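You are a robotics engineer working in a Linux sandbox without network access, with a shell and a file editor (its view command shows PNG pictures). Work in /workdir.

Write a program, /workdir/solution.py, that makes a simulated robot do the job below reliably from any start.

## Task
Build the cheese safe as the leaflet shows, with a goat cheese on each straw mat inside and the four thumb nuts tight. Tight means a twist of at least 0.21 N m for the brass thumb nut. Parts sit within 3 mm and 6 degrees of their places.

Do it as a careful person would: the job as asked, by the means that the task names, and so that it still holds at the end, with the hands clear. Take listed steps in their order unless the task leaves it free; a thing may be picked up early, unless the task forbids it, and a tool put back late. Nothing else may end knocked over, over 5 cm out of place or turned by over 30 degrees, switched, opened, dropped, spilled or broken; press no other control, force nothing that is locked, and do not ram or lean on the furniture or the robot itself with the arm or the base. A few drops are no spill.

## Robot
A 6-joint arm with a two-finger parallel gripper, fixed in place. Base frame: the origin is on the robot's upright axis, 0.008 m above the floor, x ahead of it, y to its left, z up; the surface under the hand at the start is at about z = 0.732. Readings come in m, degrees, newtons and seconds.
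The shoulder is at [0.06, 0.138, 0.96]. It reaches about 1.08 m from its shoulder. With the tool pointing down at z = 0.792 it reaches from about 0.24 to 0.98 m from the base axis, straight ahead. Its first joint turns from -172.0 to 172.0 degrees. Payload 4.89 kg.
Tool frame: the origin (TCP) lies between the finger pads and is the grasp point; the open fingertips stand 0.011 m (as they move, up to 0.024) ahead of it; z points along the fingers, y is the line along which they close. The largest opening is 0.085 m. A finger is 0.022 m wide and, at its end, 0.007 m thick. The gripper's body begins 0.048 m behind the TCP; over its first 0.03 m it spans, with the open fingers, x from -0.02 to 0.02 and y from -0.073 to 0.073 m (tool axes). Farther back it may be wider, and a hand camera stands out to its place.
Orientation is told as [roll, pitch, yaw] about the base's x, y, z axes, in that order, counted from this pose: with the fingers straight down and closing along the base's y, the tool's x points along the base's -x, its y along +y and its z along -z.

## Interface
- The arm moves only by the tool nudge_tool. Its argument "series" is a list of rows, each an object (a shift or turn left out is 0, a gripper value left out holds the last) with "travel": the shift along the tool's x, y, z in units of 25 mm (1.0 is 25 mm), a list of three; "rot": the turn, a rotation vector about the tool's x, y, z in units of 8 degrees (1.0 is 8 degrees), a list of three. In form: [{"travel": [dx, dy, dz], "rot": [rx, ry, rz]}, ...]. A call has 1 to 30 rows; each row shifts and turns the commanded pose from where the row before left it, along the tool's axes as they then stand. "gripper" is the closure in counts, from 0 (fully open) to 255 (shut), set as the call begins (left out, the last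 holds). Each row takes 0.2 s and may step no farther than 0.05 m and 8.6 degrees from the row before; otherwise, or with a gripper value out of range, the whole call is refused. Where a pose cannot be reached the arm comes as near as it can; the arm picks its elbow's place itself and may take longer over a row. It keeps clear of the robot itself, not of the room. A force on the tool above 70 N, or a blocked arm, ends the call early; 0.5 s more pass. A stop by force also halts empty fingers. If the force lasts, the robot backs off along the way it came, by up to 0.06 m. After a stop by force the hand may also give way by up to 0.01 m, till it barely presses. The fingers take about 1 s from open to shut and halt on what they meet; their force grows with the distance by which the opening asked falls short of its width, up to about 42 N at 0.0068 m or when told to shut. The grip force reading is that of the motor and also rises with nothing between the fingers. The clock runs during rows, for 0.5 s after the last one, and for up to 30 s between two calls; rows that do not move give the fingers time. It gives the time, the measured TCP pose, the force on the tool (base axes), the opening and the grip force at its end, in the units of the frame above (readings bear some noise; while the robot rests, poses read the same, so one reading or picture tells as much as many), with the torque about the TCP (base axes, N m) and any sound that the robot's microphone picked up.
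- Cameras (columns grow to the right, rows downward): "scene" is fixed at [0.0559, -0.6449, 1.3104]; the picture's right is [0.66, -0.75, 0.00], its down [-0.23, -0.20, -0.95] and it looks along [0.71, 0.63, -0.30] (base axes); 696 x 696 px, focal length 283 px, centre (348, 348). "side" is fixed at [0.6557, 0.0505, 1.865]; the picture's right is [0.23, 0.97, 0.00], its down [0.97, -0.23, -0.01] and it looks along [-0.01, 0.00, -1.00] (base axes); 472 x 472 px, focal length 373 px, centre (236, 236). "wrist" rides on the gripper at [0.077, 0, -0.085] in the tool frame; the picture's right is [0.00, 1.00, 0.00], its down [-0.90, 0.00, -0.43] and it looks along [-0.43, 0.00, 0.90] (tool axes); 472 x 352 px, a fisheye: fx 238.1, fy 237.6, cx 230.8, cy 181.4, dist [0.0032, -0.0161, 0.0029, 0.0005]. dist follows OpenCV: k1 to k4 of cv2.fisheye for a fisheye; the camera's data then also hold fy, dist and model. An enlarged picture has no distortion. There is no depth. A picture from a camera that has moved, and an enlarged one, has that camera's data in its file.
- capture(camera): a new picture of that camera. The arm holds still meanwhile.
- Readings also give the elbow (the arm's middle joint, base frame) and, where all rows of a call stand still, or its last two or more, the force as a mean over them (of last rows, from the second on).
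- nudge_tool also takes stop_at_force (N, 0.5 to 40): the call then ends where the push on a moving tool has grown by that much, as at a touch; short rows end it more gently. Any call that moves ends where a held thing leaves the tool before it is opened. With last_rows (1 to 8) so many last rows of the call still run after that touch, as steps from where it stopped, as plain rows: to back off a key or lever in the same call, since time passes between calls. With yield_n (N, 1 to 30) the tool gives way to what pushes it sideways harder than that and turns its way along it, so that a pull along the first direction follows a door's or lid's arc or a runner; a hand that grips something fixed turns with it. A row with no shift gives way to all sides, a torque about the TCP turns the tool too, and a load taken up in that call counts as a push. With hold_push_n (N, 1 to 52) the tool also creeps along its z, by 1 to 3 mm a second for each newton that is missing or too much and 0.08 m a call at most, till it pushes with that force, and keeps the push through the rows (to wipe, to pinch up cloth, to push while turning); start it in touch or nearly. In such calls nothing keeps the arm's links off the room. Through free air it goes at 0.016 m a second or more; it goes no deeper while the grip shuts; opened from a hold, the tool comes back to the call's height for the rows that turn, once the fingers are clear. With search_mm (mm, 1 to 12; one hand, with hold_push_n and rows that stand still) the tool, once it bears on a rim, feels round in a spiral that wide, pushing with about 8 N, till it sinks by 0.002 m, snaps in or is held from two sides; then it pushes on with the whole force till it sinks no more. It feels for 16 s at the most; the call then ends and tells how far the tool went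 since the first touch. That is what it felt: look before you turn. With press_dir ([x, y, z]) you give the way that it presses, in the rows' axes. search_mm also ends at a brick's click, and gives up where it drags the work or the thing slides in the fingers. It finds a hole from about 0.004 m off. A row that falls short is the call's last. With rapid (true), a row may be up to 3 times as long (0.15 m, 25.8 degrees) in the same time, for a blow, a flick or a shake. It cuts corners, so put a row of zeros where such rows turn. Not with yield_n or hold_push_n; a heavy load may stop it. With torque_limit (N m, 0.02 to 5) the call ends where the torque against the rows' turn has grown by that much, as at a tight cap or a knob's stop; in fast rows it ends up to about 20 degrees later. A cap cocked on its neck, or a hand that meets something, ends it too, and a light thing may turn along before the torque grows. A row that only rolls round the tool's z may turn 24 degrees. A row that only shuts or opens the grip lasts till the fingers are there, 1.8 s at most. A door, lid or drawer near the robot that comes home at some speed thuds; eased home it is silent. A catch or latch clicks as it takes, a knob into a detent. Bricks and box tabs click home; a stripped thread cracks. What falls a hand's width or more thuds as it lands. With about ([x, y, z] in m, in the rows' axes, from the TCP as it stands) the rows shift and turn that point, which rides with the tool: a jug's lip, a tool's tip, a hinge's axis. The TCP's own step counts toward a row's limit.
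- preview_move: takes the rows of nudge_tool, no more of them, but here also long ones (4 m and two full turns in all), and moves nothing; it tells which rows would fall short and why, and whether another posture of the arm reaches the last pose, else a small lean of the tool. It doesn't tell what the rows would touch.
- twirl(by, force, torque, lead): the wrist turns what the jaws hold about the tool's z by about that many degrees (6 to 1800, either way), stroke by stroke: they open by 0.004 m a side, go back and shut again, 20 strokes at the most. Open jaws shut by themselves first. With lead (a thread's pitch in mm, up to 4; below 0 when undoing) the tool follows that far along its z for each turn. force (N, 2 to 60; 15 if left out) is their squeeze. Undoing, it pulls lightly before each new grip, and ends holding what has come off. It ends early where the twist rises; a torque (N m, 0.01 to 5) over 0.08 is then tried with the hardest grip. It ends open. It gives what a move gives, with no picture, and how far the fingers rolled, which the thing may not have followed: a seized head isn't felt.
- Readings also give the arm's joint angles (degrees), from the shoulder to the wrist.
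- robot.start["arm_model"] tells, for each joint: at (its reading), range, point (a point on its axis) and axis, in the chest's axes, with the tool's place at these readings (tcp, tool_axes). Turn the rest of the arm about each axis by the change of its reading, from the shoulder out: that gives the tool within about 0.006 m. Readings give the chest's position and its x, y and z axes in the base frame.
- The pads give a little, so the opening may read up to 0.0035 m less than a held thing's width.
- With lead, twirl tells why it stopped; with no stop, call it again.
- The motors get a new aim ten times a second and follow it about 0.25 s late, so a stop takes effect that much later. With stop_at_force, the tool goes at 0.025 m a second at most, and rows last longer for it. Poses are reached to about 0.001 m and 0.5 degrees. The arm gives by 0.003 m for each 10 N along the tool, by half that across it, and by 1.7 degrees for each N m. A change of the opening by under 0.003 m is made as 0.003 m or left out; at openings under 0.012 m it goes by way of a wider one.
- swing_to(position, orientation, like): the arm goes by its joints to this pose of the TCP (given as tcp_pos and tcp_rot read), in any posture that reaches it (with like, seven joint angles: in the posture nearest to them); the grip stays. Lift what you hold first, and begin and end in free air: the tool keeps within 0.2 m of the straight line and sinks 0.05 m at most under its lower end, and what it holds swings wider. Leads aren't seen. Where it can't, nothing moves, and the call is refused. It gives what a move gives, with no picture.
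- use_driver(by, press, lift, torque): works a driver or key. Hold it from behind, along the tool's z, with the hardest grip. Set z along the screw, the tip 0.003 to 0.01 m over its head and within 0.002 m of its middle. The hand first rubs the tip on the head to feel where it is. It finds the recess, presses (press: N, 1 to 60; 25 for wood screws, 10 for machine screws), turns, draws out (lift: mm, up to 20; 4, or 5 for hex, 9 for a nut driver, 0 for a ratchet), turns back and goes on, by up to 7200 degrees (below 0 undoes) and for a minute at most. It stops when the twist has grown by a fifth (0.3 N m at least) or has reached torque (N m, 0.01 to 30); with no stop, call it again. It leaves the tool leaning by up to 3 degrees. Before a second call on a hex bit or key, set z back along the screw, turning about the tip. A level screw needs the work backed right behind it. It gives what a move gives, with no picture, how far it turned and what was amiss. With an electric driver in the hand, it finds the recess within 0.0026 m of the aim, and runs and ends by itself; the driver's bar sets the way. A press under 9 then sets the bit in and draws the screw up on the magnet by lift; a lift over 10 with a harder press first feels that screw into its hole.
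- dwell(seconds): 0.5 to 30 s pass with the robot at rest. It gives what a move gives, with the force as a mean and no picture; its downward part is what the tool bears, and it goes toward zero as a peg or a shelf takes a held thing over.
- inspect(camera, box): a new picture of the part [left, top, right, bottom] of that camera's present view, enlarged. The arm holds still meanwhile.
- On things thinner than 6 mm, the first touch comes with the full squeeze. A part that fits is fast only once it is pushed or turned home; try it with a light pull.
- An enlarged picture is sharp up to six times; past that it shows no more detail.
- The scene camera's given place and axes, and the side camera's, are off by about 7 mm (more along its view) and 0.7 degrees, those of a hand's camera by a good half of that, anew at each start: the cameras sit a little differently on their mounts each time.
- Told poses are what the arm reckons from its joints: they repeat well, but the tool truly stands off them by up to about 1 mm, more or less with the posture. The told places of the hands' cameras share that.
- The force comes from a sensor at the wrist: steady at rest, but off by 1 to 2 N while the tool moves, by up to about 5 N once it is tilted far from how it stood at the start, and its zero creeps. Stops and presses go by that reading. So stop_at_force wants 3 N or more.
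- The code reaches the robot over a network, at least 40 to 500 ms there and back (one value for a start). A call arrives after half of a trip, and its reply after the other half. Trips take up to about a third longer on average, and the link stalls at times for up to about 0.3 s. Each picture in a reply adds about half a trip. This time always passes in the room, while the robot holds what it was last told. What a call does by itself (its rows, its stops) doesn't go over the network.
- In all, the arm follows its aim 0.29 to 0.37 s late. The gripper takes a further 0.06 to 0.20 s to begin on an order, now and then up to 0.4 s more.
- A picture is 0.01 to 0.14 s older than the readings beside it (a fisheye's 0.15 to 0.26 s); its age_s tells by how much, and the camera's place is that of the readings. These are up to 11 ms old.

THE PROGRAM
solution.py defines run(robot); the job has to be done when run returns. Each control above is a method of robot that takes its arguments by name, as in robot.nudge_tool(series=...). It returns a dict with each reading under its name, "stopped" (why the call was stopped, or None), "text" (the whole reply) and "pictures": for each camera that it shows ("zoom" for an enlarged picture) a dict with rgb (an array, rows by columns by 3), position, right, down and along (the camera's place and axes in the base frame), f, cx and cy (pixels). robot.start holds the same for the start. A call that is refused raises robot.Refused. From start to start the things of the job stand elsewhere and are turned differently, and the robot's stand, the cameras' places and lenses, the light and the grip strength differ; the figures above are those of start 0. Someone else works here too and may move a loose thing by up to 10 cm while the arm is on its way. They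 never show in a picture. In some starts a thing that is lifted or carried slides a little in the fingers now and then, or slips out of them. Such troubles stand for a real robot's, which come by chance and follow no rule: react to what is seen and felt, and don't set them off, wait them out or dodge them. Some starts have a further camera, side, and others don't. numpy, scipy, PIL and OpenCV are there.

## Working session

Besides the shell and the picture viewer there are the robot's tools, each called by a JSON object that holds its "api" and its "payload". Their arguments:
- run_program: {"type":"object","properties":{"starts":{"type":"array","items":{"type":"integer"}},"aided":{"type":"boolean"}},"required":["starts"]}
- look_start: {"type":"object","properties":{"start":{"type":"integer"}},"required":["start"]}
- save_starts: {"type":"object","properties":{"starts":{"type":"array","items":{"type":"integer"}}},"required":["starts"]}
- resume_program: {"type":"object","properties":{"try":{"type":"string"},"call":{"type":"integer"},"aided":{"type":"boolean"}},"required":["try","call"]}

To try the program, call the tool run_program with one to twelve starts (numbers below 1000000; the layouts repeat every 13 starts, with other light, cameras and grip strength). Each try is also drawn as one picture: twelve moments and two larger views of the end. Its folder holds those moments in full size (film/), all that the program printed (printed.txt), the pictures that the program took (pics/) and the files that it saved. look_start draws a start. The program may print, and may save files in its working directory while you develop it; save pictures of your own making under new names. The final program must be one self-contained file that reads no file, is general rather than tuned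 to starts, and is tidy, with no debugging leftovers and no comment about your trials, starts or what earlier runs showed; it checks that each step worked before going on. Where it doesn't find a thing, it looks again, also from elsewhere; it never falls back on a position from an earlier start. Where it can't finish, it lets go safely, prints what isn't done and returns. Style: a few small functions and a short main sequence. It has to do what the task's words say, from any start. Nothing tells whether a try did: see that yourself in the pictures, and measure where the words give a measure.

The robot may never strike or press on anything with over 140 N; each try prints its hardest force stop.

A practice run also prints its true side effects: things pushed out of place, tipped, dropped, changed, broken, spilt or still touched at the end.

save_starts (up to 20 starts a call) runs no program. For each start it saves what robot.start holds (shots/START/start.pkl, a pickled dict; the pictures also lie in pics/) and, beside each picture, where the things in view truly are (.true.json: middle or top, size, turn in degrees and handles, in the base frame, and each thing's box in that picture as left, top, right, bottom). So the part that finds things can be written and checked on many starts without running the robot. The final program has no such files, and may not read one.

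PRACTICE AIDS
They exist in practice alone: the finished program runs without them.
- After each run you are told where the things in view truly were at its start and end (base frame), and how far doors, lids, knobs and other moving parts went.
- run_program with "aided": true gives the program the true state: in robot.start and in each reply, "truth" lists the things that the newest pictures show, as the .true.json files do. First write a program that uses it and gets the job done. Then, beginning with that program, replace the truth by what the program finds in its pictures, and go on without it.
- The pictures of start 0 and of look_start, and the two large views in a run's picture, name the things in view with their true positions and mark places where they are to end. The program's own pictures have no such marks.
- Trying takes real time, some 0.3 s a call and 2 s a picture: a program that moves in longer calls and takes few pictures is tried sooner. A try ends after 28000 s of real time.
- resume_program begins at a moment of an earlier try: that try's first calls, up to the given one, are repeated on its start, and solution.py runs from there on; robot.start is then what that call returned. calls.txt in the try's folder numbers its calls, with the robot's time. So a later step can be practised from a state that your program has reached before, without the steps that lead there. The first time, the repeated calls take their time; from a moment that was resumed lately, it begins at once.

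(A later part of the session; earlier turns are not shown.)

{"api": "run_program", "payload": {"starts": [246,247,248,249,250,251,252,253,254,255,256,257]}}

```text
start 246: the program ran to its end; ended at 2430 s after 678 calls; force stops 0; side effects: none; picture: runs/043_start246/film.png
truly, at the start (base frame, m): grooved post middle [0.569, 0.391, 0.786], turned -82.0 degrees; grooved post middle [0.578, 0.451, 0.786], turned 6.0 degrees; grooved post middle [0.496, 0.439, 0.786], turned 177.0 degrees; grooved post middle [0.563, 0.606, 0.786], turned 117.0 degrees; short mesh panel middle [0.657, 0.459, 0.794], turned -61.0 degrees; short mesh panel middle [0.694, 0.48, 0.794], turned -61.0 degrees; long mesh panel middle [0.731, 0.5, 0.794], turned -61.0 degrees; long mesh panel middle [0.769, 0.521, 0.794], turned -61.0 degrees; round goat cheese middle [0.494, 0.127, 0.747], turned -38.0 degrees; round goat cheese middle [0.496, 0.215, 0.747], turned -113.0 degrees; cheese safe roof middle [0.809, -0.071, 0.751], turned -74.0 degrees; brass thumb nut middle [0.549, 0.286, 0.739], turned 10.0 degrees; brass thumb nut middle [0.489, 0.385, 0.739], turned 52.0 degrees; brass thumb nut middle [0.54, -0.001, 0.739], turned -170.0 degrees; brass thumb nut middle [0.832, 0.257, 0.739], turned 67.0 degrees; cheese slate middle [0.634, 0.02, 0.734], turned 97.0 degrees
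truly, at the end (base frame, m): grooved post middle [0.638, 0.15, 0.805], turned 7.0 degrees; grooved post middle [0.77, 0.165, 0.805], turned 97.0 degrees; grooved post middle [0.618, 0.321, 0.805], turned -83.0 degrees; grooved post middle [0.75, 0.337, 0.805], turned -172.0 degrees; short mesh panel middle [0.685, 0.329, 0.804], turned 6.0 degrees; short mesh panel middle [0.705, 0.157, 0.804], turned 7.0 degrees; long mesh panel middle [0.628, 0.235, 0.804], turned 97.0 degrees; long mesh panel middle [0.76, 0.25, 0.804], turned 96.0 degrees; round goat cheese middle [0.69, 0.281, 0.765], turned 22.0 degrees; round goat cheese middle [0.699, 0.205, 0.765], turned -14.0 degrees; cheese safe roof middle [0.694, 0.243, 0.88], turned 97.0 degrees; brass thumb nut middle [0.639, 0.15, 0.879], turned 169.0 degrees; brass thumb nut middle [0.769, 0.166, 0.879], turned -41.0 degrees; brass thumb nut middle [0.619, 0.321, 0.879], turned 130.0 degrees; brass thumb nut middle [0.749, 0.336, 0.879], turned -125.0 degrees; leaflet middle [1.016, 0.366, 0.863], turned -75.0 degrees
Trying again: a part slipped out of the fingers.
Trying again: a part slipped out of the fingers.
Trying again: a part slipped out of the fingers.
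The cheese safe is built.

start 247: the program ran to its end; ended at 1875 s after 482 calls; force stops 0; side effects: none; picture: runs/043_start247/film.png
truly, at the start (base frame, m): grooved post middle [0.694, 0.184, 0.783], turned -77.0 degrees; grooved post middle [0.644, 0.231, 0.783], turned 15.0 degrees; grooved post middle [0.799, 0.265, 0.783], turned 162.0 degrees; grooved post middle [0.674, 0.327, 0.783], turned 65.0 degrees; short mesh panel middle [0.853, 0.19, 0.79], turned -87.0 degrees; short mesh panel middle [0.893, 0.192, 0.79], turned -87.0 degrees; long mesh panel middle [0.932, 0.194, 0.79], turned -87.0 degrees; long mesh panel middle [0.971, 0.196, 0.79], turned -87.0 degrees; round goat cheese middle [0.657, -0.241, 0.754], turned 119.0 degrees; round goat cheese middle [0.531, -0.236, 0.746], turned -97.0 degrees; cheese safe roof middle [0.834, -0.308, 0.75], turned 170.0 degrees; brass thumb nut middle [0.515, -0.056, 0.739], turned 79.0 degrees; brass thumb nut middle [0.597, 0.088, 0.739], turned 79.0 degrees; brass thumb nut middle [0.952, -0.068, 0.739], turned 68.0 degrees; brass thumb nut middle [0.959, 0.063, 0.739], turned -148.0 degrees; cheese safe base middle [0.793, -0.015, 0.8], turned -103.0 degrees
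truly, at the end (base frame, m): grooved post middle [0.715, -0.079, 0.8], turned -14.0 degrees; grooved post middle [0.751, 0.077, 0.8], turned -104.0 degrees; grooved post middle [0.87, 0.047, 0.8], turned 168.0 degrees; grooved post middle [0.833, -0.107, 0.8], turned 77.0 degrees; short mesh panel middle [0.81, 0.062, 0.799], turned 166.0 degrees; short mesh panel middle [0.774, -0.093, 0.799], turned 167.0 degrees; long mesh panel middle [0.733, -0.002, 0.799], turned -103.0 degrees; long mesh panel middle [0.852, -0.03, 0.799], turned 77.0 degrees; round goat cheese middle [0.801, 0.02, 0.763], turned 128.0 degrees; round goat cheese middle [0.784, -0.05, 0.763], turned -131.0 degrees; cheese safe roof middle [0.792, -0.015, 0.87], turned -104.0 degrees; brass thumb nut middle [0.752, 0.076, 0.868], turned -94.0 degrees; brass thumb nut middle [0.715, -0.078, 0.868], turned -129.0 degrees; brass thumb nut middle [0.833, -0.107, 0.868], turned 168.0 degrees; brass thumb nut middle [0.87, 0.048, 0.868], turned -50.0 degrees; cheese safe base middle [0.792, -0.015, 0.8], turned -103.0 degrees
Trying again: the cheese is not as it seemed.
The cheese safe is built.

start 248: the program ran to its end; ended at 1821 s after 519 calls; force stops 0; side effects: none; picture: runs/043_start248/film.png
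truly, at the start (base frame, m): grooved post middle [0.496, 0.201, 0.798], turned -133.0 degrees; grooved post middle [0.701, 0.247, 0.798], turned -44.0 degrees; grooved post middle [0.649, 0.325, 0.798], turned 151.0 degrees; grooved post middle [0.547, 0.348, 0.798], turned 116.0 degrees; short mesh panel middle [0.824, 0.337, 0.806], turned -129.0 degrees; short mesh panel middle [0.857, 0.31, 0.806], turned -129.0 degrees; long mesh panel middle [0.89, 0.284, 0.806], turned -129.0 degrees; long mesh panel middle [0.923, 0.257, 0.806], turned -129.0 degrees; round goat cheese middle [0.89, 0.094, 0.759], turned 94.0 degrees; round goat cheese middle [0.433, -0.142, 0.759], turned -67.0 degrees; cheese safe roof middle [0.742, -0.191, 0.763], turned 152.0 degrees; brass thumb nut middle [0.478, 0.373, 0.751], turned 109.0 degrees; brass thumb nut middle [0.548, 0.281, 0.751], turned -64.0 degrees; brass thumb nut middle [0.801, 0.029, 0.751], turned -78.0 degrees; brass thumb nut middle [0.448, 0.1, 0.751], turned 158.0 degrees; cheese safe base middle [0.676, 0.097, 0.817], turned -103.0 degrees
truly, at the end (base frame, m): grooved post middle [0.632, 0.196, 0.817], turned -101.0 degrees; grooved post middle [0.759, 0.166, 0.817], turned 167.0 degrees; grooved post middle [0.721, -0.001, 0.817], turned 77.0 degrees; grooved post middle [0.592, 0.028, 0.817], turned -13.0 degrees; short mesh panel middle [0.696, 0.182, 0.816], turned 167.0 degrees; short mesh panel middle [0.658, 0.014, 0.816], turned 167.0 degrees; long mesh panel middle [0.612, 0.112, 0.816], turned -104.0 degrees; long mesh panel middle [0.74, 0.083, 0.816], turned -103.0 degrees; round goat cheese middle [0.667, 0.061, 0.777], turned 152.0 degrees; round goat cheese middle [0.685, 0.135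, 0.777], turned -50.0 degrees; cheese safe roof middle [0.676, 0.098, 0.892], turned -103.0 degrees; brass thumb nut middle [0.593, 0.029, 0.891], turned 137.0 degrees; brass thumb nut middle [0.721, -0.001, 0.891], turned -10.0 degrees; brass thumb nut middle [0.759, 0.167, 0.891], turned 149.0 degrees; brass thumb nut middle [0.632, 0.196, 0.891], turned -143.0 degrees; cheese safe base middle [0.676, 0.098, 0.817], turned -103.0 degrees
The cheese safe is built.

start 249: the program ran to its end; ended at 1709 s after 484 calls; force stops 0; side effects: none; picture: runs/043_start249/film.png
truly, at the start (base frame, m): grooved post middle [0.487, 0.536, 0.798], turned -95.0 degrees; grooved post middle [0.398, 0.589, 0.798], turned 29.0 degrees; grooved post middle [0.326, 0.537, 0.798], turned -147.0 degrees; grooved post middle [0.542, 0.788, 0.798], turned 89.0 degrees; short mesh panel middle [0.573, 0.593, 0.805], turned -64.0 degrees; short mesh panel middle [0.61, 0.611, 0.805], turned -64.0 degrees; long mesh panel middle [0.647, 0.63, 0.805], turned -64.0 degrees; long mesh panel middle [0.684, 0.648, 0.805], turned -64.0 degrees; round goat cheese middle [0.397, 0.409, 0.759], turned -149.0 degrees; round goat cheese middle [0.386, 0.16, 0.759], turned 16.0 degrees; cheese safe roof middle [0.758, 0.14, 0.763], turned -157.0 degrees; brass thumb nut middle [0.268, 0.528, 0.752], turned 138.0 degrees; brass thumb nut middle [0.412, 0.497, 0.752], turned 109.0 degrees; brass thumb nut middle [0.732, 0.431, 0.752], turned 50.0 degrees; brass thumb nut middle [0.812, 0.436, 0.752], turned -27.0 degrees; cheese slate middle [0.517, 0.168, 0.747], turned -83.0 degrees
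truly, at the end (base frame, m): grooved post middle [0.649, 0.315, 0.815], turned 97.0 degrees; grooved post middle [0.522, 0.3, 0.815], turned 7.0 degrees; grooved post middle [0.503, 0.467, 0.815], turned -83.0 degrees; grooved post middle [0.63, 0.481, 0.815], turned -174.0 degrees; short mesh panel middle [0.567, 0.475, 0.815], turned -173.0 degrees; short mesh panel middle [0.585, 0.308, 0.815], turned -173.0 degrees; long mesh panel middle [0.513, 0.383, 0.815], turned -84.0 degrees; long mesh panel middle [0.64, 0.398, 0.815], turned -83.0 degrees; round goat cheese middle [0.58, 0.353, 0.777], turned -89.0 degrees; round goat cheese middle [0.571, 0.429, 0.777], turned 22.0 degrees; cheese safe roof middle [0.576, 0.39, 0.889], turned -84.0 degrees; brass thumb nut middle [0.503, 0.467, 0.887], turned 151.0 degrees; brass thumb nut middle [0.522, 0.301, 0.887], turned 149.0 degrees; brass thumb nut middle [0.649, 0.315, 0.887], turned -30.0 degrees; brass thumb nut middle [0.63, 0.481, 0.887], turned 16.0 degrees; cheese safe base middle [0.576, 0.391, 0.816], turned -84.0 degrees
Trying again: the roof is not as it seemed.
The cheese safe is built.

start 250: the program ran to its end; ended at 1751 s after 466 calls; force stops 0; side effects: none; picture: runs/043_start250/film.png
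truly, at the start (base frame, m): grooved post middle [0.515, 0.444, 0.797], turned -56.0 degrees; grooved post middle [0.428, 0.454, 0.797], turned 28.0 degrees; grooved post middle [0.384, 0.519, 0.797], turned -171.0 degrees; grooved post middle [0.463, 0.565, 0.797], turned 102.0 degrees; short mesh panel middle [0.596, 0.501, 0.805], turned -72.0 degrees; short mesh panel middle [0.638, 0.514, 0.805], turned -72.0 degrees; long mesh panel middle [0.68, 0.528, 0.805], turned -72.0 degrees; long mesh panel middle [0.721, 0.541, 0.805], turned -72.0 degrees; round goat cheese middle [0.455, 0.042, 0.757], turned 120.0 degrees; round goat cheese middle [0.337, 0.171, 0.757], turned -42.0 degrees; cheese safe roof middle [0.73, -0.068, 0.761], turned -81.0 degrees; brass thumb nut middle [0.775, 0.348, 0.749], turned 168.0 degrees; brass thumb nut middle [0.402, 0.308, 0.749], turned -175.0 degrees; brass thumb nut middle [0.428, 0.243, 0.749], turned 12.0 degrees; brass thumb nut middle [0.781, 0.26, 0.749], turned 31.0 degrees; cheese safe base middle [0.611, 0.29, 0.817], turned -85.0 degrees
truly, at the end (base frame, m): grooved post middle [0.686, 0.208, 0.816], turned 95.0 degrees; grooved post middle [0.535, 0.372, 0.816], turned -85.0 degrees; grooved post middle [0.552, 0.195, 0.816], turned 5.0 degrees; grooved post middle [0.67, 0.384, 0.816], turned -175.0 degrees; short mesh panel middle [0.602, 0.378, 0.815], turned -175.0 degrees; short mesh panel middle [0.619, 0.201, 0.815], turned -174.0 degrees; long mesh panel middle [0.544, 0.283, 0.815], turned -85.0 degrees; long mesh panel middle [0.678, 0.295, 0.815], turned -85.0 degrees; round goat cheese middle [0.615, 0.25, 0.775], turned -136.0 degrees; round goat cheese middle [0.608, 0.33, 0.775],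 turned -27.0 degrees; cheese safe roof middle [0.611, 0.29, 0.894], turned 95.0 degrees; brass thumb nut middle [0.67, 0.384, 0.892], turned 19.0 degrees; brass thumb nut middle [0.552, 0.196, 0.892], turned 161.0 degrees; brass thumb nut middle [0.536, 0.372, 0.892], turned -12.0 degrees; brass thumb nut middle [0.687, 0.208, 0.892], turned -115.0 degrees; leaflet middle [0.961, 0.395, 0.873], turned -96.0 degrees
The cheese safe is built.

start 251: the program ran to its end; ended at 1748 s after 479 calls; force stops 0; side effects: none; picture: runs/043_start251/film.png
truly, at the start (base frame, m): grooved post middle [0.441, 0.425, 0.789], turned -99.0 degrees; grooved post middle [0.522, 0.483, 0.789], turned 1.0 degrees; grooved post middle [0.508, 0.555, 0.789], turned -142.0 degrees; grooved post middle [0.591, 0.585, 0.789], turned 92.0 degrees; short mesh panel middle [0.676, 0.617, 0.796], turned -121.0 degrees; short mesh panel middle [0.712, 0.595, 0.796], turned -121.0 degrees; long mesh panel middle [0.749, 0.573, 0.796], turned -121.0 degrees; long mesh panel middle [0.785, 0.551, 0.796], turned -121.0 degrees; round goat cheese middle [0.418, 0.319, 0.75], turned 57.0 degrees; round goat cheese middle [0.442, 0.026, 0.75], turned -7.0 degrees; cheese safe roof middle [0.778, 0.008, 0.754], turned 13.0 degrees; brass thumb nut middle [0.774, 0.433, 0.742], turned -126.0 degrees; brass thumb nut middle [0.443, 0.628, 0.742], turned -22.0 degrees; brass thumb nut middle [0.409, 0.471, 0.742], turned 178.0 degrees; brass thumb nut middle [0.382, 0.185, 0.742], turned -15.0 degrees; cheese slate middle [0.558, 0.104, 0.737], turned -88.0 degrees
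truly, at the end (base frame, m): grooved post middle [0.566, 0.405, 0.807], turned -88.0 degrees; grooved post middle [0.573, 0.234, 0.807], turned 3.0 degrees; grooved post middle [0.704, 0.239, 0.807], turned 91.0 degrees; grooved post middle [0.696, 0.41, 0.807], turned 180.0 degrees; short mesh panel middle [0.631, 0.408, 0.807], turned -178.0 degrees; short mesh panel middle [0.638, 0.236, 0.807], turned -177.0 degrees; long mesh panel middle [0.569, 0.319, 0.807], turned -88.0 degrees; long mesh panel middle [0.699, 0.325, 0.807], turned -87.0 degrees; round goat cheese middle [0.634, 0.283, 0.768], turned 118.0 degrees; round goat cheese middle [0.633, 0.361, 0.768], turned 30.0 degrees; cheese safe roof middle [0.634, 0.322, 0.883], turned 93.0 degrees; brass thumb nut middle [0.697, 0.41, 0.881], turned 69.0 degrees; brass thumb nut middle [0.704, 0.239, 0.881], turned -95.0 degrees; brass thumb nut middle [0.572, 0.234, 0.881], turned 124.0 degrees; brass thumb nut middle [0.566, 0.405, 0.881], turned -27.0 degrees; cheese safe base middle [0.635, 0.322, 0.808], turned -88.0 degrees
Trying again: the thumb nut is not as it seemed.
The cheese safe is built.

start 252: the program ran to its end; ended at 1959 s after 499 calls; force stops 0; side effects: none; picture: runs/043_start252/film.png
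truly, at the start (base frame, m): grooved post middle [0.729, 0.148, 0.797], turned -101.0 degrees; grooved post middle [0.65, 0.213, 0.797], turned -39.0 degrees; grooved post middle [0.802, 0.172, 0.797], turned 161.0 degrees; grooved post middle [0.767, 0.392, 0.797], turned 78.0 degrees; short mesh panel middle [0.898, 0.252, 0.804], turned -123.0 degrees; short mesh panel middle [0.933, 0.229, 0.804], turned -123.0 degrees; long mesh panel middle [0.967, 0.206, 0.804], turned -123.0 degrees; long mesh panel middle [1.002, 0.184, 0.804], turned -123.0 degrees; round goat cheese middle [0.589, 0.132, 0.758], turned 31.0 degrees; round goat cheese middle [0.529, 0.002, 0.758], turned -151.0 degrees; cheese safe roof middle [0.877, -0.284, 0.762], turned -92.0 degrees; brass thumb nut middle [0.915, -0.123, 0.751], turned -169.0 degrees; brass thumb nut middle [0.634, 0.295, 0.751], turned 171.0 degrees; brass thumb nut middle [0.776, 0.258, 0.751], turned -115.0 degrees; brass thumb nut middle [0.546, -0.196, 0.751], turned 80.0 degrees
truly, at the end (base frame, m): grooved post middle [0.685, -0.071, 0.814], turned -14.0 degrees; grooved post middle [0.725, 0.093, 0.814], turned -104.0 degrees; grooved post middle [0.81, -0.1, 0.814], turned 77.0 degrees; grooved post middle [0.85, 0.063, 0.814], turned 167.0 degrees; short mesh panel middle [0.787, 0.077, 0.814], turned 166.0 degrees; short mesh panel middle [0.748, -0.086, 0.814], turned 167.0 degrees; long mesh panel middle [0.705, 0.011, 0.814], turned -104.0 degrees; long mesh panel middle [0.83, -0.018, 0.814], turned -104.0 degrees; round goat cheese middle [0.757, -0.041, 0.776], turned 102.0 degrees; round goat cheese middle [0.777, 0.032, 0.776], turned -147.0 degrees; cheese safe roof middle [0.767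, -0.004, 0.889], turned 76.0 degrees; brass thumb nut middle [0.81, -0.101, 0.887], turned -24.0 degrees; brass thumb nut middle [0.725, 0.093, 0.887], turned -43.0 degrees; brass thumb nut middle [0.685, -0.071, 0.887], turned 62.0 degrees; brass thumb nut middle [0.85, 0.063, 0.887], turned -77.0 degrees; panel stand middle [0.95, 0.218, 0.755], turned -123.0 degrees
Trying again: the fingers missed the thumb nut.
The cheese safe is built.

start 253: the program ran to its end; ended at 1812 s after 501 calls; force stops 0; side effects: none; picture: runs/043_start253/film.png
truly, at the start (base frame, m): grooved post middle [0.526, 0.13, 0.799], turned -135.0 degrees; grooved post middle [0.606, 0.253, 0.799], turned -10.0 degrees; grooved post middle [0.523, 0.368, 0.799], turned 139.0 degrees; grooved post middle [0.629, 0.394, 0.799], turned 62.0 degrees; short mesh panel middle [0.696, 0.328, 0.806], turned -105.0 degrees; short mesh panel middle [0.738, 0.316, 0.806], turned -105.0 degrees; long mesh panel middle [0.781, 0.304, 0.806], turned -105.0 degrees; long mesh panel middle [0.823, 0.293, 0.806], turned -105.0 degrees; round goat cheese middle [0.864, 0.035, 0.758], turned 144.0 degrees; round goat cheese middle [0.447, -0.235, 0.758], turned -150.0 degrees; cheese safe roof middle [0.742, -0.26, 0.762], turned 159.0 degrees; brass thumb nut middle [0.865, 0.226, 0.75], turned 141.0 degrees; brass thumb nut middle [0.493, 0.201, 0.75], turned 125.0 degrees; brass thumb nut middle [0.486, -0.066, 0.75], turned 4.0 degrees; brass thumb nut middle [0.573, 0.183, 0.75], turned 79.0 degrees; cheese safe base middle [0.677, 0.061, 0.818], turned -104.0 degrees
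truly, at the end (base frame, m): grooved post middle [0.632, 0.164, 0.817], turned -105.0 degrees; grooved post middle [0.721, -0.042, 0.817], turned 75.0 degrees; grooved post middle [0.588, -0.008, 0.817], turned -14.0 degrees; grooved post middle [0.764, 0.13, 0.817], turned 164.0 degrees; short mesh panel middle [0.699, 0.147, 0.817], turned 166.0 degrees; short mesh panel middle [0.655, -0.024, 0.817], turned 166.0 degrees; long mesh panel middle [0.61, 0.079, 0.817], turned -104.0 degrees; long mesh panel middle [0.743, 0.044, 0.817], turned -104.0 degrees; round goat cheese middle [0.688, 0.1, 0.777], turned 107.0 degrees; round goat cheese middle [0.666, 0.024, 0.777], turned -27.0 degrees; cheese safe roof middle [0.677, 0.061, 0.896], turned -104.0 degrees; brass thumb nut middle [0.765, 0.131, 0.894], turned 35.0 degrees; brass thumb nut middle [0.589, -0.008, 0.894], turned 6.0 degrees; brass thumb nut middle [0.633, 0.164, 0.894], turned -89.0 degrees; brass thumb nut middle [0.721, -0.042, 0.894], turned -119.0 degrees; panel stand middle [0.76, 0.31, 0.755], turned -105.0 degrees
Trying again: the cheese is not as it seemed.
The cheese safe is built.

start 254: the program ran to its end; ended at 1626 s after 462 calls; force stops 0; side effects: none; picture: runs/043_start254/film.png
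truly, at the start (base frame, m): grooved post middle [0.419, 0.469, 0.791], turned -57.0 degrees; grooved post middle [0.35, 0.568, 0.791], turned 2.0 degrees; grooved post middle [0.367, 0.615, 0.791], turned -174.0 degrees; grooved post middle [0.38, 0.701, 0.791], turned 68.0 degrees; short mesh panel middle [0.489, 0.652, 0.798], turned -107.0 degrees; short mesh panel middle [0.526, 0.64, 0.798], turned -107.0 degrees; long mesh panel middle [0.563, 0.628, 0.798], turned -107.0 degrees; long mesh panel middle [0.6, 0.617, 0.798], turned -107.0 degrees; round goat cheese middle [0.72, 0.339, 0.755], turned 45.0 degrees; round goat cheese middle [0.377, 0.209, 0.755], turned -121.0 degrees; cheese safe roof middle [0.685, 0.167, 0.759], turned 77.0 degrees; brass thumb nut middle [0.318, 0.402, 0.748], turned -152.0 degrees; brass thumb nut middle [0.73, 0.554, 0.748], turned -53.0 degrees; brass thumb nut middle [0.372, 0.524, 0.748], turned 137.0 degrees; brass thumb nut middle [0.752, 0.427, 0.748], turned -51.0 degrees; cheese slate middle [0.496, 0.178, 0.744], turned -82.0 degrees
truly, at the end (base frame, m): grooved post middle [0.482, 0.472, 0.808], turned -82.0 degrees; grooved post middle [0.502, 0.316, 0.808], turned 6.0 degrees; grooved post middle [0.621, 0.332, 0.808], turned 97.0 degrees; grooved post middle [0.601, 0.488, 0.808], turned -173.0 degrees; short mesh panel middle [0.542, 0.48, 0.808], turned -172.0 degrees; short mesh panel middle [0.561, 0.324, 0.808], turned -172.0 degrees; long mesh panel middle [0.492, 0.394, 0.808], turned -83.0 degrees; long mesh panel middle [0.611, 0.41, 0.808], turned -82.0 degrees; round goat cheese middle [0.556, 0.367, 0.772], turned 71.0 degrees; round goat cheese middle [0.548, 0.437, 0.772], turned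 -116.0 degrees; cheese safe roof middle [0.552, 0.402, 0.877], turned 98.0 degrees; brass thumb nut middle [0.482, 0.472, 0.876], turned -13.0 degrees; brass thumb nut middle [0.601, 0.488, 0.876], turned 57.0 degrees; brass thumb nut middle [0.502, 0.316, 0.876], turned -89.0 degrees; brass thumb nut middle [0.621, 0.332, 0.876], turned 60.0 degrees; cheese safe base middle [0.552, 0.402, 0.809], turned -83.0 degrees
The cheese safe is built.

start 255: the program ran to its end; ended at 2332 s after 546 calls; force stops 0; side effects: none; picture: runs/043_start255/film.png
truly, at the start (base frame, m): grooved post middle [0.502, 0.444, 0.795], turned -104.0 degrees; grooved post middle [0.455, 0.482, 0.795], turned -8.0 degrees; grooved post middle [0.534, 0.526, 0.795], turned 164.0 degrees; grooved post middle [0.523, 0.594, 0.795], turned 83.0 degrees; short mesh panel middle [0.676, 0.542, 0.802], turned -109.0 degrees; short mesh panel middle [0.714, 0.529, 0.802], turned -109.0 degrees; long mesh panel middle [0.752, 0.516, 0.802], turned -109.0 degrees; long mesh panel middle [0.79, 0.503, 0.802], turned -109.0 degrees; round goat cheese middle [0.427, 0.198, 0.758], turned -36.0 degrees; round goat cheese middle [0.371, 0.017, 0.758], turned 125.0 degrees; cheese safe roof middle [0.747, -0.058, 0.762], turned 14.0 degrees; brass thumb nut middle [0.399, 0.323, 0.751], turned -155.0 degrees; brass thumb nut middle [0.47, 0.359, 0.751], turned 14.0 degrees; brass thumb nut middle [0.524, -0.056, 0.751], turned 58.0 degrees; brass thumb nut middle [0.357, 0.189, 0.751], turned -170.0 degrees; cheese slate middle [0.542, 0.061, 0.746], turned 85.0 degrees
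truly, at the end (base frame, m): grooved post middle [0.576, 0.192, 0.812], turned -5.0 degrees; grooved post middle [0.59, 0.354, 0.812], turned -96.0 degrees; grooved post middle [0.699, 0.182, 0.812], turned 85.0 degrees; grooved post middle [0.714, 0.342, 0.812], turned 176.0 degrees; short mesh panel middle [0.652, 0.348, 0.812], turned 174.0 degrees; short mesh panel middle [0.637, 0.187, 0.812], turned 175.0 degrees; long mesh panel middle [0.583, 0.273, 0.812], turned -95.0 degrees; long mesh panel middle [0.707, 0.262, 0.812], turned -95.0 degrees; round goat cheese middle [0.641, 0.232, 0.775], turned 73.0 degrees; round goat cheese middle [0.649, 0.303, 0.775], turned -13.0 degrees; cheese safe roof middle [0.644, 0.268, 0.884], turned 85.0 degrees; brass thumb nut middle [0.575, 0.192, 0.882], turned 10.0 degrees; brass thumb nut middle [0.699, 0.181, 0.882], turned -170.0 degrees; brass thumb nut middle [0.713, 0.343, 0.882], turned -71.0 degrees; brass thumb nut middle [0.59, 0.354, 0.882], turned 27.0 degrees; leaflet middle [1.006, 0.364, 0.875], turned -95.0 degrees
Trying again: a part slipped out of the fingers.
Trying again: the thumb nut is not as it seemed.
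The cheese safe is built.

start 256: the program ran to its end; ended at 1512 s after 481 calls; force stops 0; side effects: none; picture: runs/043_start256/film.png
truly, at the start (base frame, m): grooved post middle [0.524, 0.418, 0.793], turned -90.0 degrees; grooved post middle [0.417, 0.445, 0.793], turned -16.0 degrees; grooved post middle [0.423, 0.507, 0.793], turned 172.0 degrees; grooved post middle [0.427, 0.563, 0.793], turned 77.0 degrees; short mesh panel middle [0.577, 0.522, 0.8], turned -76.0 degrees; short mesh panel middle [0.617, 0.532, 0.8], turned -76.0 degrees; long mesh panel middle [0.657, 0.542, 0.8], turned -76.0 degrees; long mesh panel middle [0.698, 0.553, 0.8], turned -76.0 degrees; round goat cheese middle [0.387, 0.042, 0.754], turned 29.0 degrees; round goat cheese middle [0.481, 0.089, 0.758], turned -104.0 degrees; cheese safe roof middle [0.741, -0.06, 0.758], turned -142.0 degrees; brass thumb nut middle [0.469, 0.18, 0.747], turned -50.0 degrees; brass thumb nut middle [0.411, 0.184, 0.747], turned 83.0 degrees; brass thumb nut middle [0.753, 0.143, 0.747], turned -39.0 degrees; brass thumb nut middle [0.43, 0.356, 0.747], turned 124.0 degrees
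truly, at the end (base frame, m): grooved post middle [0.677, 0.168, 0.811], turned 89.0 degrees; grooved post middle [0.55, 0.338, 0.811], turned -91.0 degrees; grooved post middle [0.548, 0.17, 0.811], turned -1.0 degrees; grooved post middle [0.679, 0.337, 0.811], turned 180.0 degrees; short mesh panel middle [0.613, 0.338, 0.81], turned 179.0 degrees; short mesh panel middle [0.613, 0.168, 0.81], turned 179.0 degrees; long mesh panel middle [0.549, 0.253, 0.81], turned -90.0 degrees; long mesh panel middle [0.678, 0.252, 0.81], turned -90.0 degrees; round goat cheese middle [0.614, 0.29, 0.772], turned 23.0 degrees; round goat cheese middle [0.614, 0.215, 0.772], turned 16.0 degrees; cheese safe roof middle [0.614, 0.254, 0.885], turned -90.0 degrees; brass thumb nut middle [0.548, 0.17, 0.883], turned 21.0 degrees; brass thumb nut middle [0.55, 0.338, 0.883], turned -176.0 degrees; brass thumb nut middle [0.679, 0.337, 0.883], turned 29.0 degrees; brass thumb nut middle [0.677, 0.169, 0.883], turned -167.0 degrees; cheese safe base middle [0.613, 0.253, 0.811], turned -91.0 degrees
Trying again: the cheese is not as it seemed.
The cheese safe is built.

start 257: the program ran to its end; ended at 2263 s after 516 calls; force stops 0; side effects: none; picture: runs/043_start257/film.png
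truly, at the start (base frame, m): grooved post middle [0.599, 0.362, 0.796], turned -81.0 degrees; grooved post middle [0.574, 0.42, 0.796], turned 34.0 degrees; grooved post middle [0.487, 0.489, 0.796], turned 163.0 degrees; grooved post middle [0.696, 0.67, 0.796], turned 133.0 degrees; short mesh panel middle [0.744, 0.516, 0.803], turned -94.0 degrees; short mesh panel middle [0.783, 0.513, 0.803], turned -94.0 degrees; long mesh panel middle [0.822, 0.51, 0.803], turned -94.0 degrees; long mesh panel middle [0.862, 0.507, 0.803], turned -94.0 degrees; round goat cheese middle [0.478, 0.108, 0.759], turned 166.0 degrees; round goat cheese middle [0.901, 0.316, 0.759], turned 120.0 degrees; cheese safe roof middle [0.893, -0.019, 0.763], turned -12.0 degrees; brass thumb nut middle [0.654, 0.575, 0.752], turned -105.0 degrees; brass thumb nut middle [0.507, 0.187, 0.752], turned -1.0 degrees; brass thumb nut middle [0.557, 0.358, 0.752], turned 18.0 degrees; brass thumb nut middle [0.554, 0.206, 0.752], turned 152.0 degrees
truly, at the end (base frame, m): grooved post middle [0.696, 0.182, 0.812], turned 8.0 degrees; grooved post middle [0.816, 0.201, 0.812], turned 99.0 degrees; grooved post middle [0.671, 0.34, 0.812], turned -81.0 degrees; grooved post middle [0.792, 0.358, 0.812], turned -171.0 degrees; short mesh panel middle [0.732, 0.349, 0.812], turned -172.0 degrees; short mesh panel middle [0.756, 0.191, 0.812], turned -171.0 degrees; long mesh panel middle [0.683, 0.262, 0.812], turned -81.0 degrees; long mesh panel middle [0.804, 0.279, 0.812], turned 98.0 degrees; round goat cheese middle [0.738, 0.306, 0.776], turned 161.0 degrees; round goat cheese middle [0.749, 0.236, 0.776], turned -170.0 degrees; cheese safe roof middle [0.743, 0.271, 0.883],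 turned 99.0 degrees; brass thumb nut middle [0.791, 0.359, 0.881], turned 148.0 degrees; brass thumb nut middle [0.671, 0.34, 0.881], turned -107.0 degrees; brass thumb nut middle [0.816, 0.201, 0.881], turned -81.0 degrees; brass thumb nut middle [0.696, 0.183, 0.881], turned 77.0 degrees; panel stand middle [0.803, 0.512, 0.756], turned -95.0 degrees
Trying again: a part slipped out of the fingers.
The cheese safe is built.
```

```bash
cd /workdir && md5sum solution.py && ls runs/043_start246 runs/043_start246/film && grep -n twirl runs/043_start246/calls.txt | cut -c1-200 | head -20; cat t_post.py
```

```text
a8861415beeacad305559f260fd50d27  solution.py
runs/043_start246:
calls.txt
film
film.png
pics
printed.txt
solution.py

runs/043_start246/film:
00_0s.png
01_64s.png
02_130s.png
03_194s.png
04_319s.png
05_492s.png
06_754s.png
07_1059s.png
08_1334s.png
09_1566s.png
10_2023s.png
11_2430s.png
382:382 994.4 s twirl
383:383 1059.1 s twirl
384:384 1119.8 s twirl
558:558 1658.5 s twirl
559:559 1724.0 s twirl
560:560 1784.6 s twirl
584:584 1897.0 s twirl
585:585 1963.0 s twirl
586:586 2023.5 s twirl
672:672 2297.4 s twirl
673:673 2362.1 s twirl
674:674 2422.4 s twirl
exec(open('off.py').read());load_src('a_arm','b_shapes','c_camera','d_spot','e_bench')
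for run in sorted(sum([glob.glob('runs/'+a) for a in sys.argv[1:]],[])):
    calls,FS=fits(run)
    fills=[F for F in FS if F['who']=='fill' and len(F['state']['done'])==10]
    if not fills: continue
    n0=fills[-1]['n'];P=[F for F in FS if F['who']=='plan' and F['n']>n0][0];b=bench_of(P['state'])
    S={F['n']:F for F in FS if F['who']=='sight' and n0<F['n']<P['n'] and F['outline']=='rod_outline'}
    out=[]
    for k,F in enumerate(list(S.values())[-4:]):
        try: V=views_of(run,calls,F)
        except FileNotFoundError: break
        g=b.on_base(*POST_SEATS[k].place);p,q=cam_of(F).best_fit(V,post_outline,[g@frame(yaw=y) for y in (0,4,-4)],LEVEL,2.5,enough=.9)
        out.append('%5.1f (%.2f)'%(yaw_of(inv(g)@p),q))
    print(run[5:],*out)
```

View /workdir/runs/043_start246/film.png

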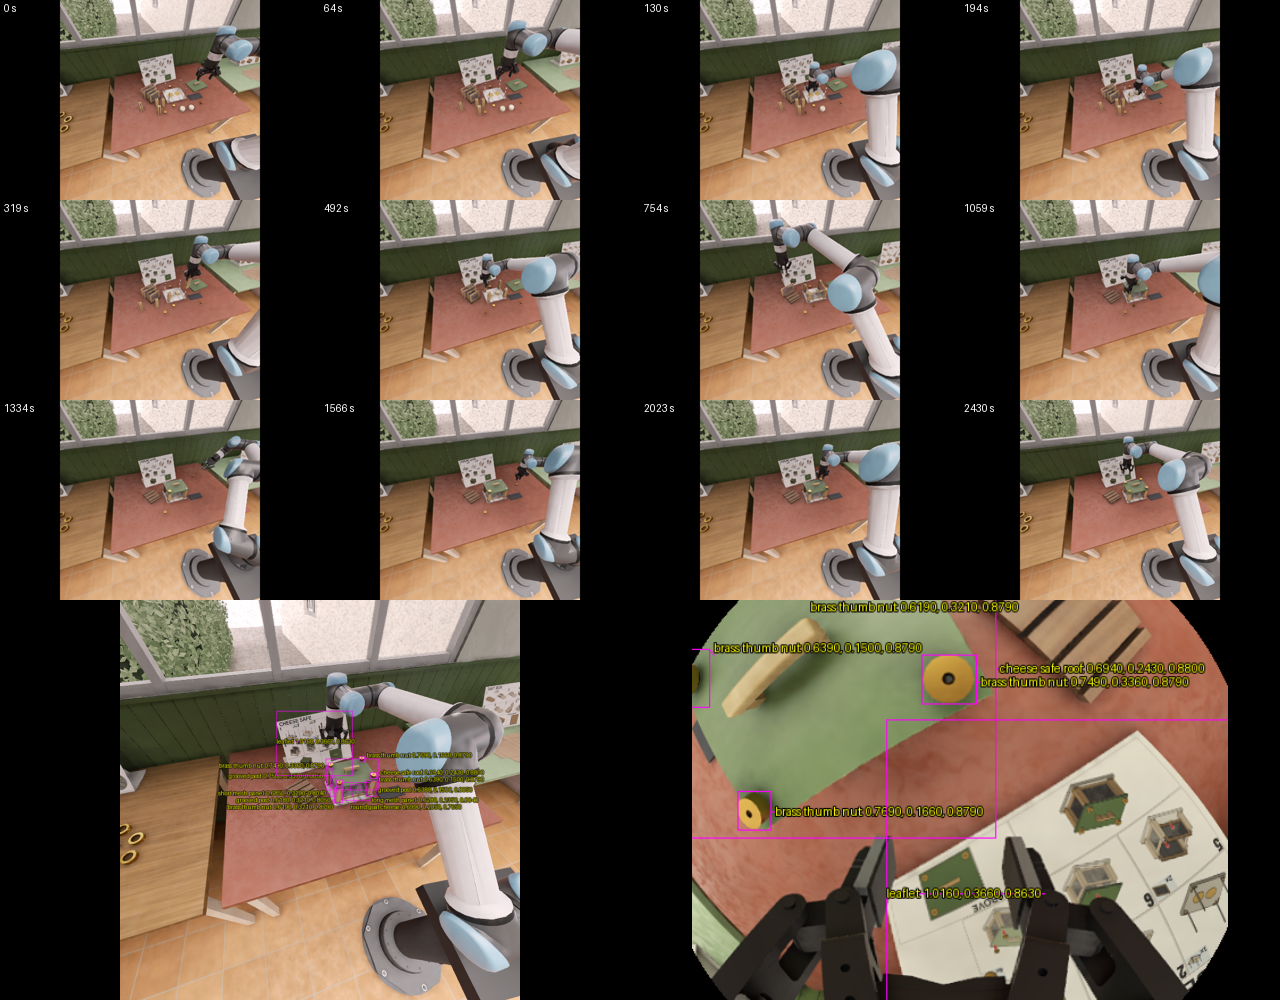

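```bash
cd /workdir && cat > t_final.py <<'EOF'
import numpy as np,itertools
# x y yaw: 4 posts, 2 short, 2 long, 2 cheeses, roof | nuts x y
D={246:"638 150 7 770 165 97 618 321 -83 750 337 -172 685 329 6 705 157 7 628 235 97 760 250 96 690 281 0 699 205 0 694 243 97|639 150 769 166 619 321 749 336",
247:"715 -79 -14 751 77 -104 870 47 168 833 -107 77 810 62 166 774 -93 167 733 -2 -103 852 -30 77 801 20 0 784 -50 0 792 -15 -104|752 76 715 -78 833 -107 870 48",
248:"632 196 -101 759 166 167 721 -1 77 592 28 -13 696 182 167 658 14 167 612 112 -104 740 83 -103 667 61 0 685 135 0 676 98 -103|593 29 721 -1 759 167 632 196",
249:"649 315 97 522 300 7 503 467 -83 630 481 -174 567 475 -173 585 308 -173 513 383 -84 640 398 -83 580 353 0 571 429 0 576 390 -84|503 467 522 301 649 315 630 481",
250:"686 208 95 535 372 -85 552 195 5 670 384 -175 602 378 -175 619 201 -174 544 283 -85 678 295 -85 615 250 0 608 330 0 611 290 95|670 384 552 196 536 372 687 208",
251:"566 405 -88 573 234 3 704 239 91 696 410 180 631 408 -178 638 236 -177 569 319 -88 699 325 -87 634 283 0 633 361 0 634 322 93|697 410 704 239 572 234 566 405",
252:"685 -71 -14 725 93 -104 810 -100 77 850 63 167 787 77 166 748 -86 167 705 11 -104 830 -18 -104 757 -41 0 777 32 0 767 -4 76|810 -101 725 93 685 -71 850 63",
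253:"632 164 -105 721 -42 75 588 -8 -14 764 130 164 699 147 166 655 -24 166 610 79 -104 743 44 -104 688 100 0 666 24 0 677 61 -104|765 131 589 -8 633 164 721 -42",
254:"482 472 -82 502 316 6 621 332 97 601 488 -173 542 480 -172 561 324 -172 492 394 -83 611 410 -82 556 367 0 548 437 0 552 402 98|482 472 601 488 502 316 621 332",
255:"576 192 -5 590 354 -96 699 182 85 714 342 176 652 348 174 637 187 175 583 273 -95 707 262 -95 641 232 0 649 303 0 644 268 85|575 192 699 181 713 343 590 354",
256:"677 168 89 550 338 -91 548 170 -1 679 337 180 613 338 179 613 168 179 549 253 -90 678 252 -90 614 290 0 614 215 0 614 254 -90|548 170 550 338 679 337 677 169",
257:"696 182 8 816 201 99 671 340 -81 792 358 -171 732 349 -172 756 191 -171 683 262 -81 804 279 98 738 306 0 749 236 0 743 271 99|791 359 671 340 816 201 696 183"}
TQ=0.3,0.3,0.3,0.29,0.27,0.26,0.25,0.25,0.24,0.24
R=np.array([85+65j,-85+65j,-85-65j,85-65j])
for s,t in D.items():
    a,b=t.split('|');P=np.array(a.split(),float).reshape(-1,3);N=np.array(b.split(),float).reshape(-1,2)@[1,1j];c=N.mean()
    _,k=min(((abs(N-c-(k:=np.vdot(r,N-c)/np.vdot(r,r))*np.array(r)).max(),k) for r in itertools.permutations(R)),key=lambda x:x[0]);y0=np.angle(k,deg=True)
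    G=[[(r,180+90*i,360) for i,r in enumerate(R)]]*4+[[(85,90,180),(-85,90,180)]]*2+[[(65j,0,180),(-65j,0,180)]]*2+[[(38,0,0),(-38,0,0)]]*2+[[(0,0,180)]]
    E=[min((abs(x+1j*y-c-k*g),abs((w-y0-gy+m/2)%m-m/2) if m else 0) for g,gy,m in gs) for (x,y,w),gs in zip(P,G)]
    L=['twirl' in l for l in open('runs/043_start%d/calls.txt'%s)];n=[len(list(g)) for v,g in itertools.groupby(L) if v]
    same=open('runs/043_start%d/solution.py'%s).read()==open('solution.py').read()
    print(s,'worst %.1f mm %.1f deg'%tuple(np.max(E,0)),'stop torques',[TQ[i-1] for i in n],'same file',same)
EOF
python3 t_final.py; cat runs/043_start*/printed.txt | sort | uniq -c
python3 - <<'EOF'
import cv2,numpy as np
ims=[cv2.resize(cv2.imread('/workdir/runs/043_start%d/film.png'%s)[600:,692:1228],(402,300)) for s in range(246,258)]
cv2.imwrite('/workdir/pics/ends.png',np.vstack([np.hstack(ims[k:k+4]) for k in (0,4,8)]))
EOF
```

```text
246 worst 1.4 mm 1.3 deg stop torques [0.3, 0.3, 0.3, 0.3] same file True
247 worst 1.3 mm 1.5 deg stop torques [0.29, 0.26, 0.3, 0.3] same file True
248 worst 1.4 mm 2.0 deg stop torques [0.3, 0.3, 0.3, 0.3, 0.3] same file True
249 worst 1.2 mm 0.6 deg stop torques [0.3, 0.29, 0.3, 0.3] same file True
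250 worst 1.3 mm 0.7 deg stop torques [0.3, 0.3, 0.3, 0.3] same file True
251 worst 2.3 mm 2.2 deg stop torques [0.3, 0.27, 0.3, 0.29] same file True
252 worst 1.7 mm 0.6 deg stop torques [0.29, 0.29, 0.27, 0.29] same file True
253 worst 1.8 mm 1.7 deg stop torques [0.3, 0.3, 0.3, 0.29] same file True
254 worst 1.1 mm 1.4 deg stop torques [0.3, 0.29, 0.3, 0.3] same file True
255 worst 1.7 mm 1.1 deg stop torques [0.29, 0.3, 0.27, 0.29, 0.3, 0.29] same file True
256 worst 1.4 mm 0.6 deg stop torques [0.3, 0.3, 0.3, 0.3] same file True
257 worst 1.2 mm 0.9 deg stop torques [0.26, 0.29, 0.3, 0.26] same file True
     12 The cheese safe is built.
      5 Trying again: a part slipped out of the fingers.
      3 Trying again: the cheese is not as it seemed.
      1 Trying again: the fingers missed the thumb nut.
      1 Trying again: the roof is not as it seemed.
      2 Trying again: the thumb nut is not as it seemed.
```

View /workdir/pics/ends.png

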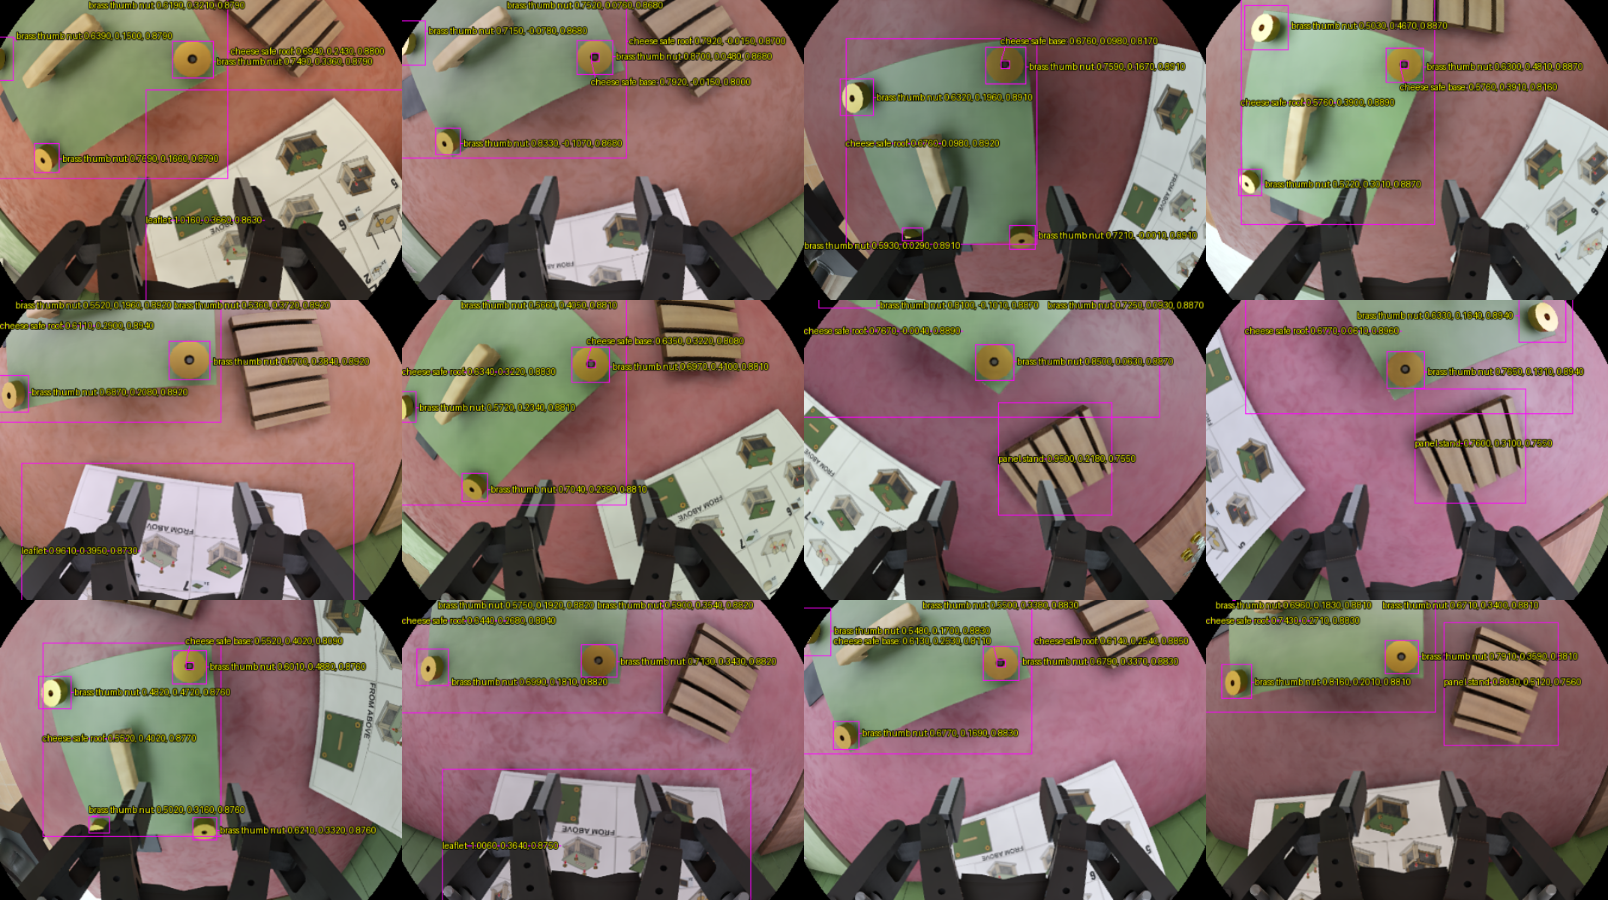

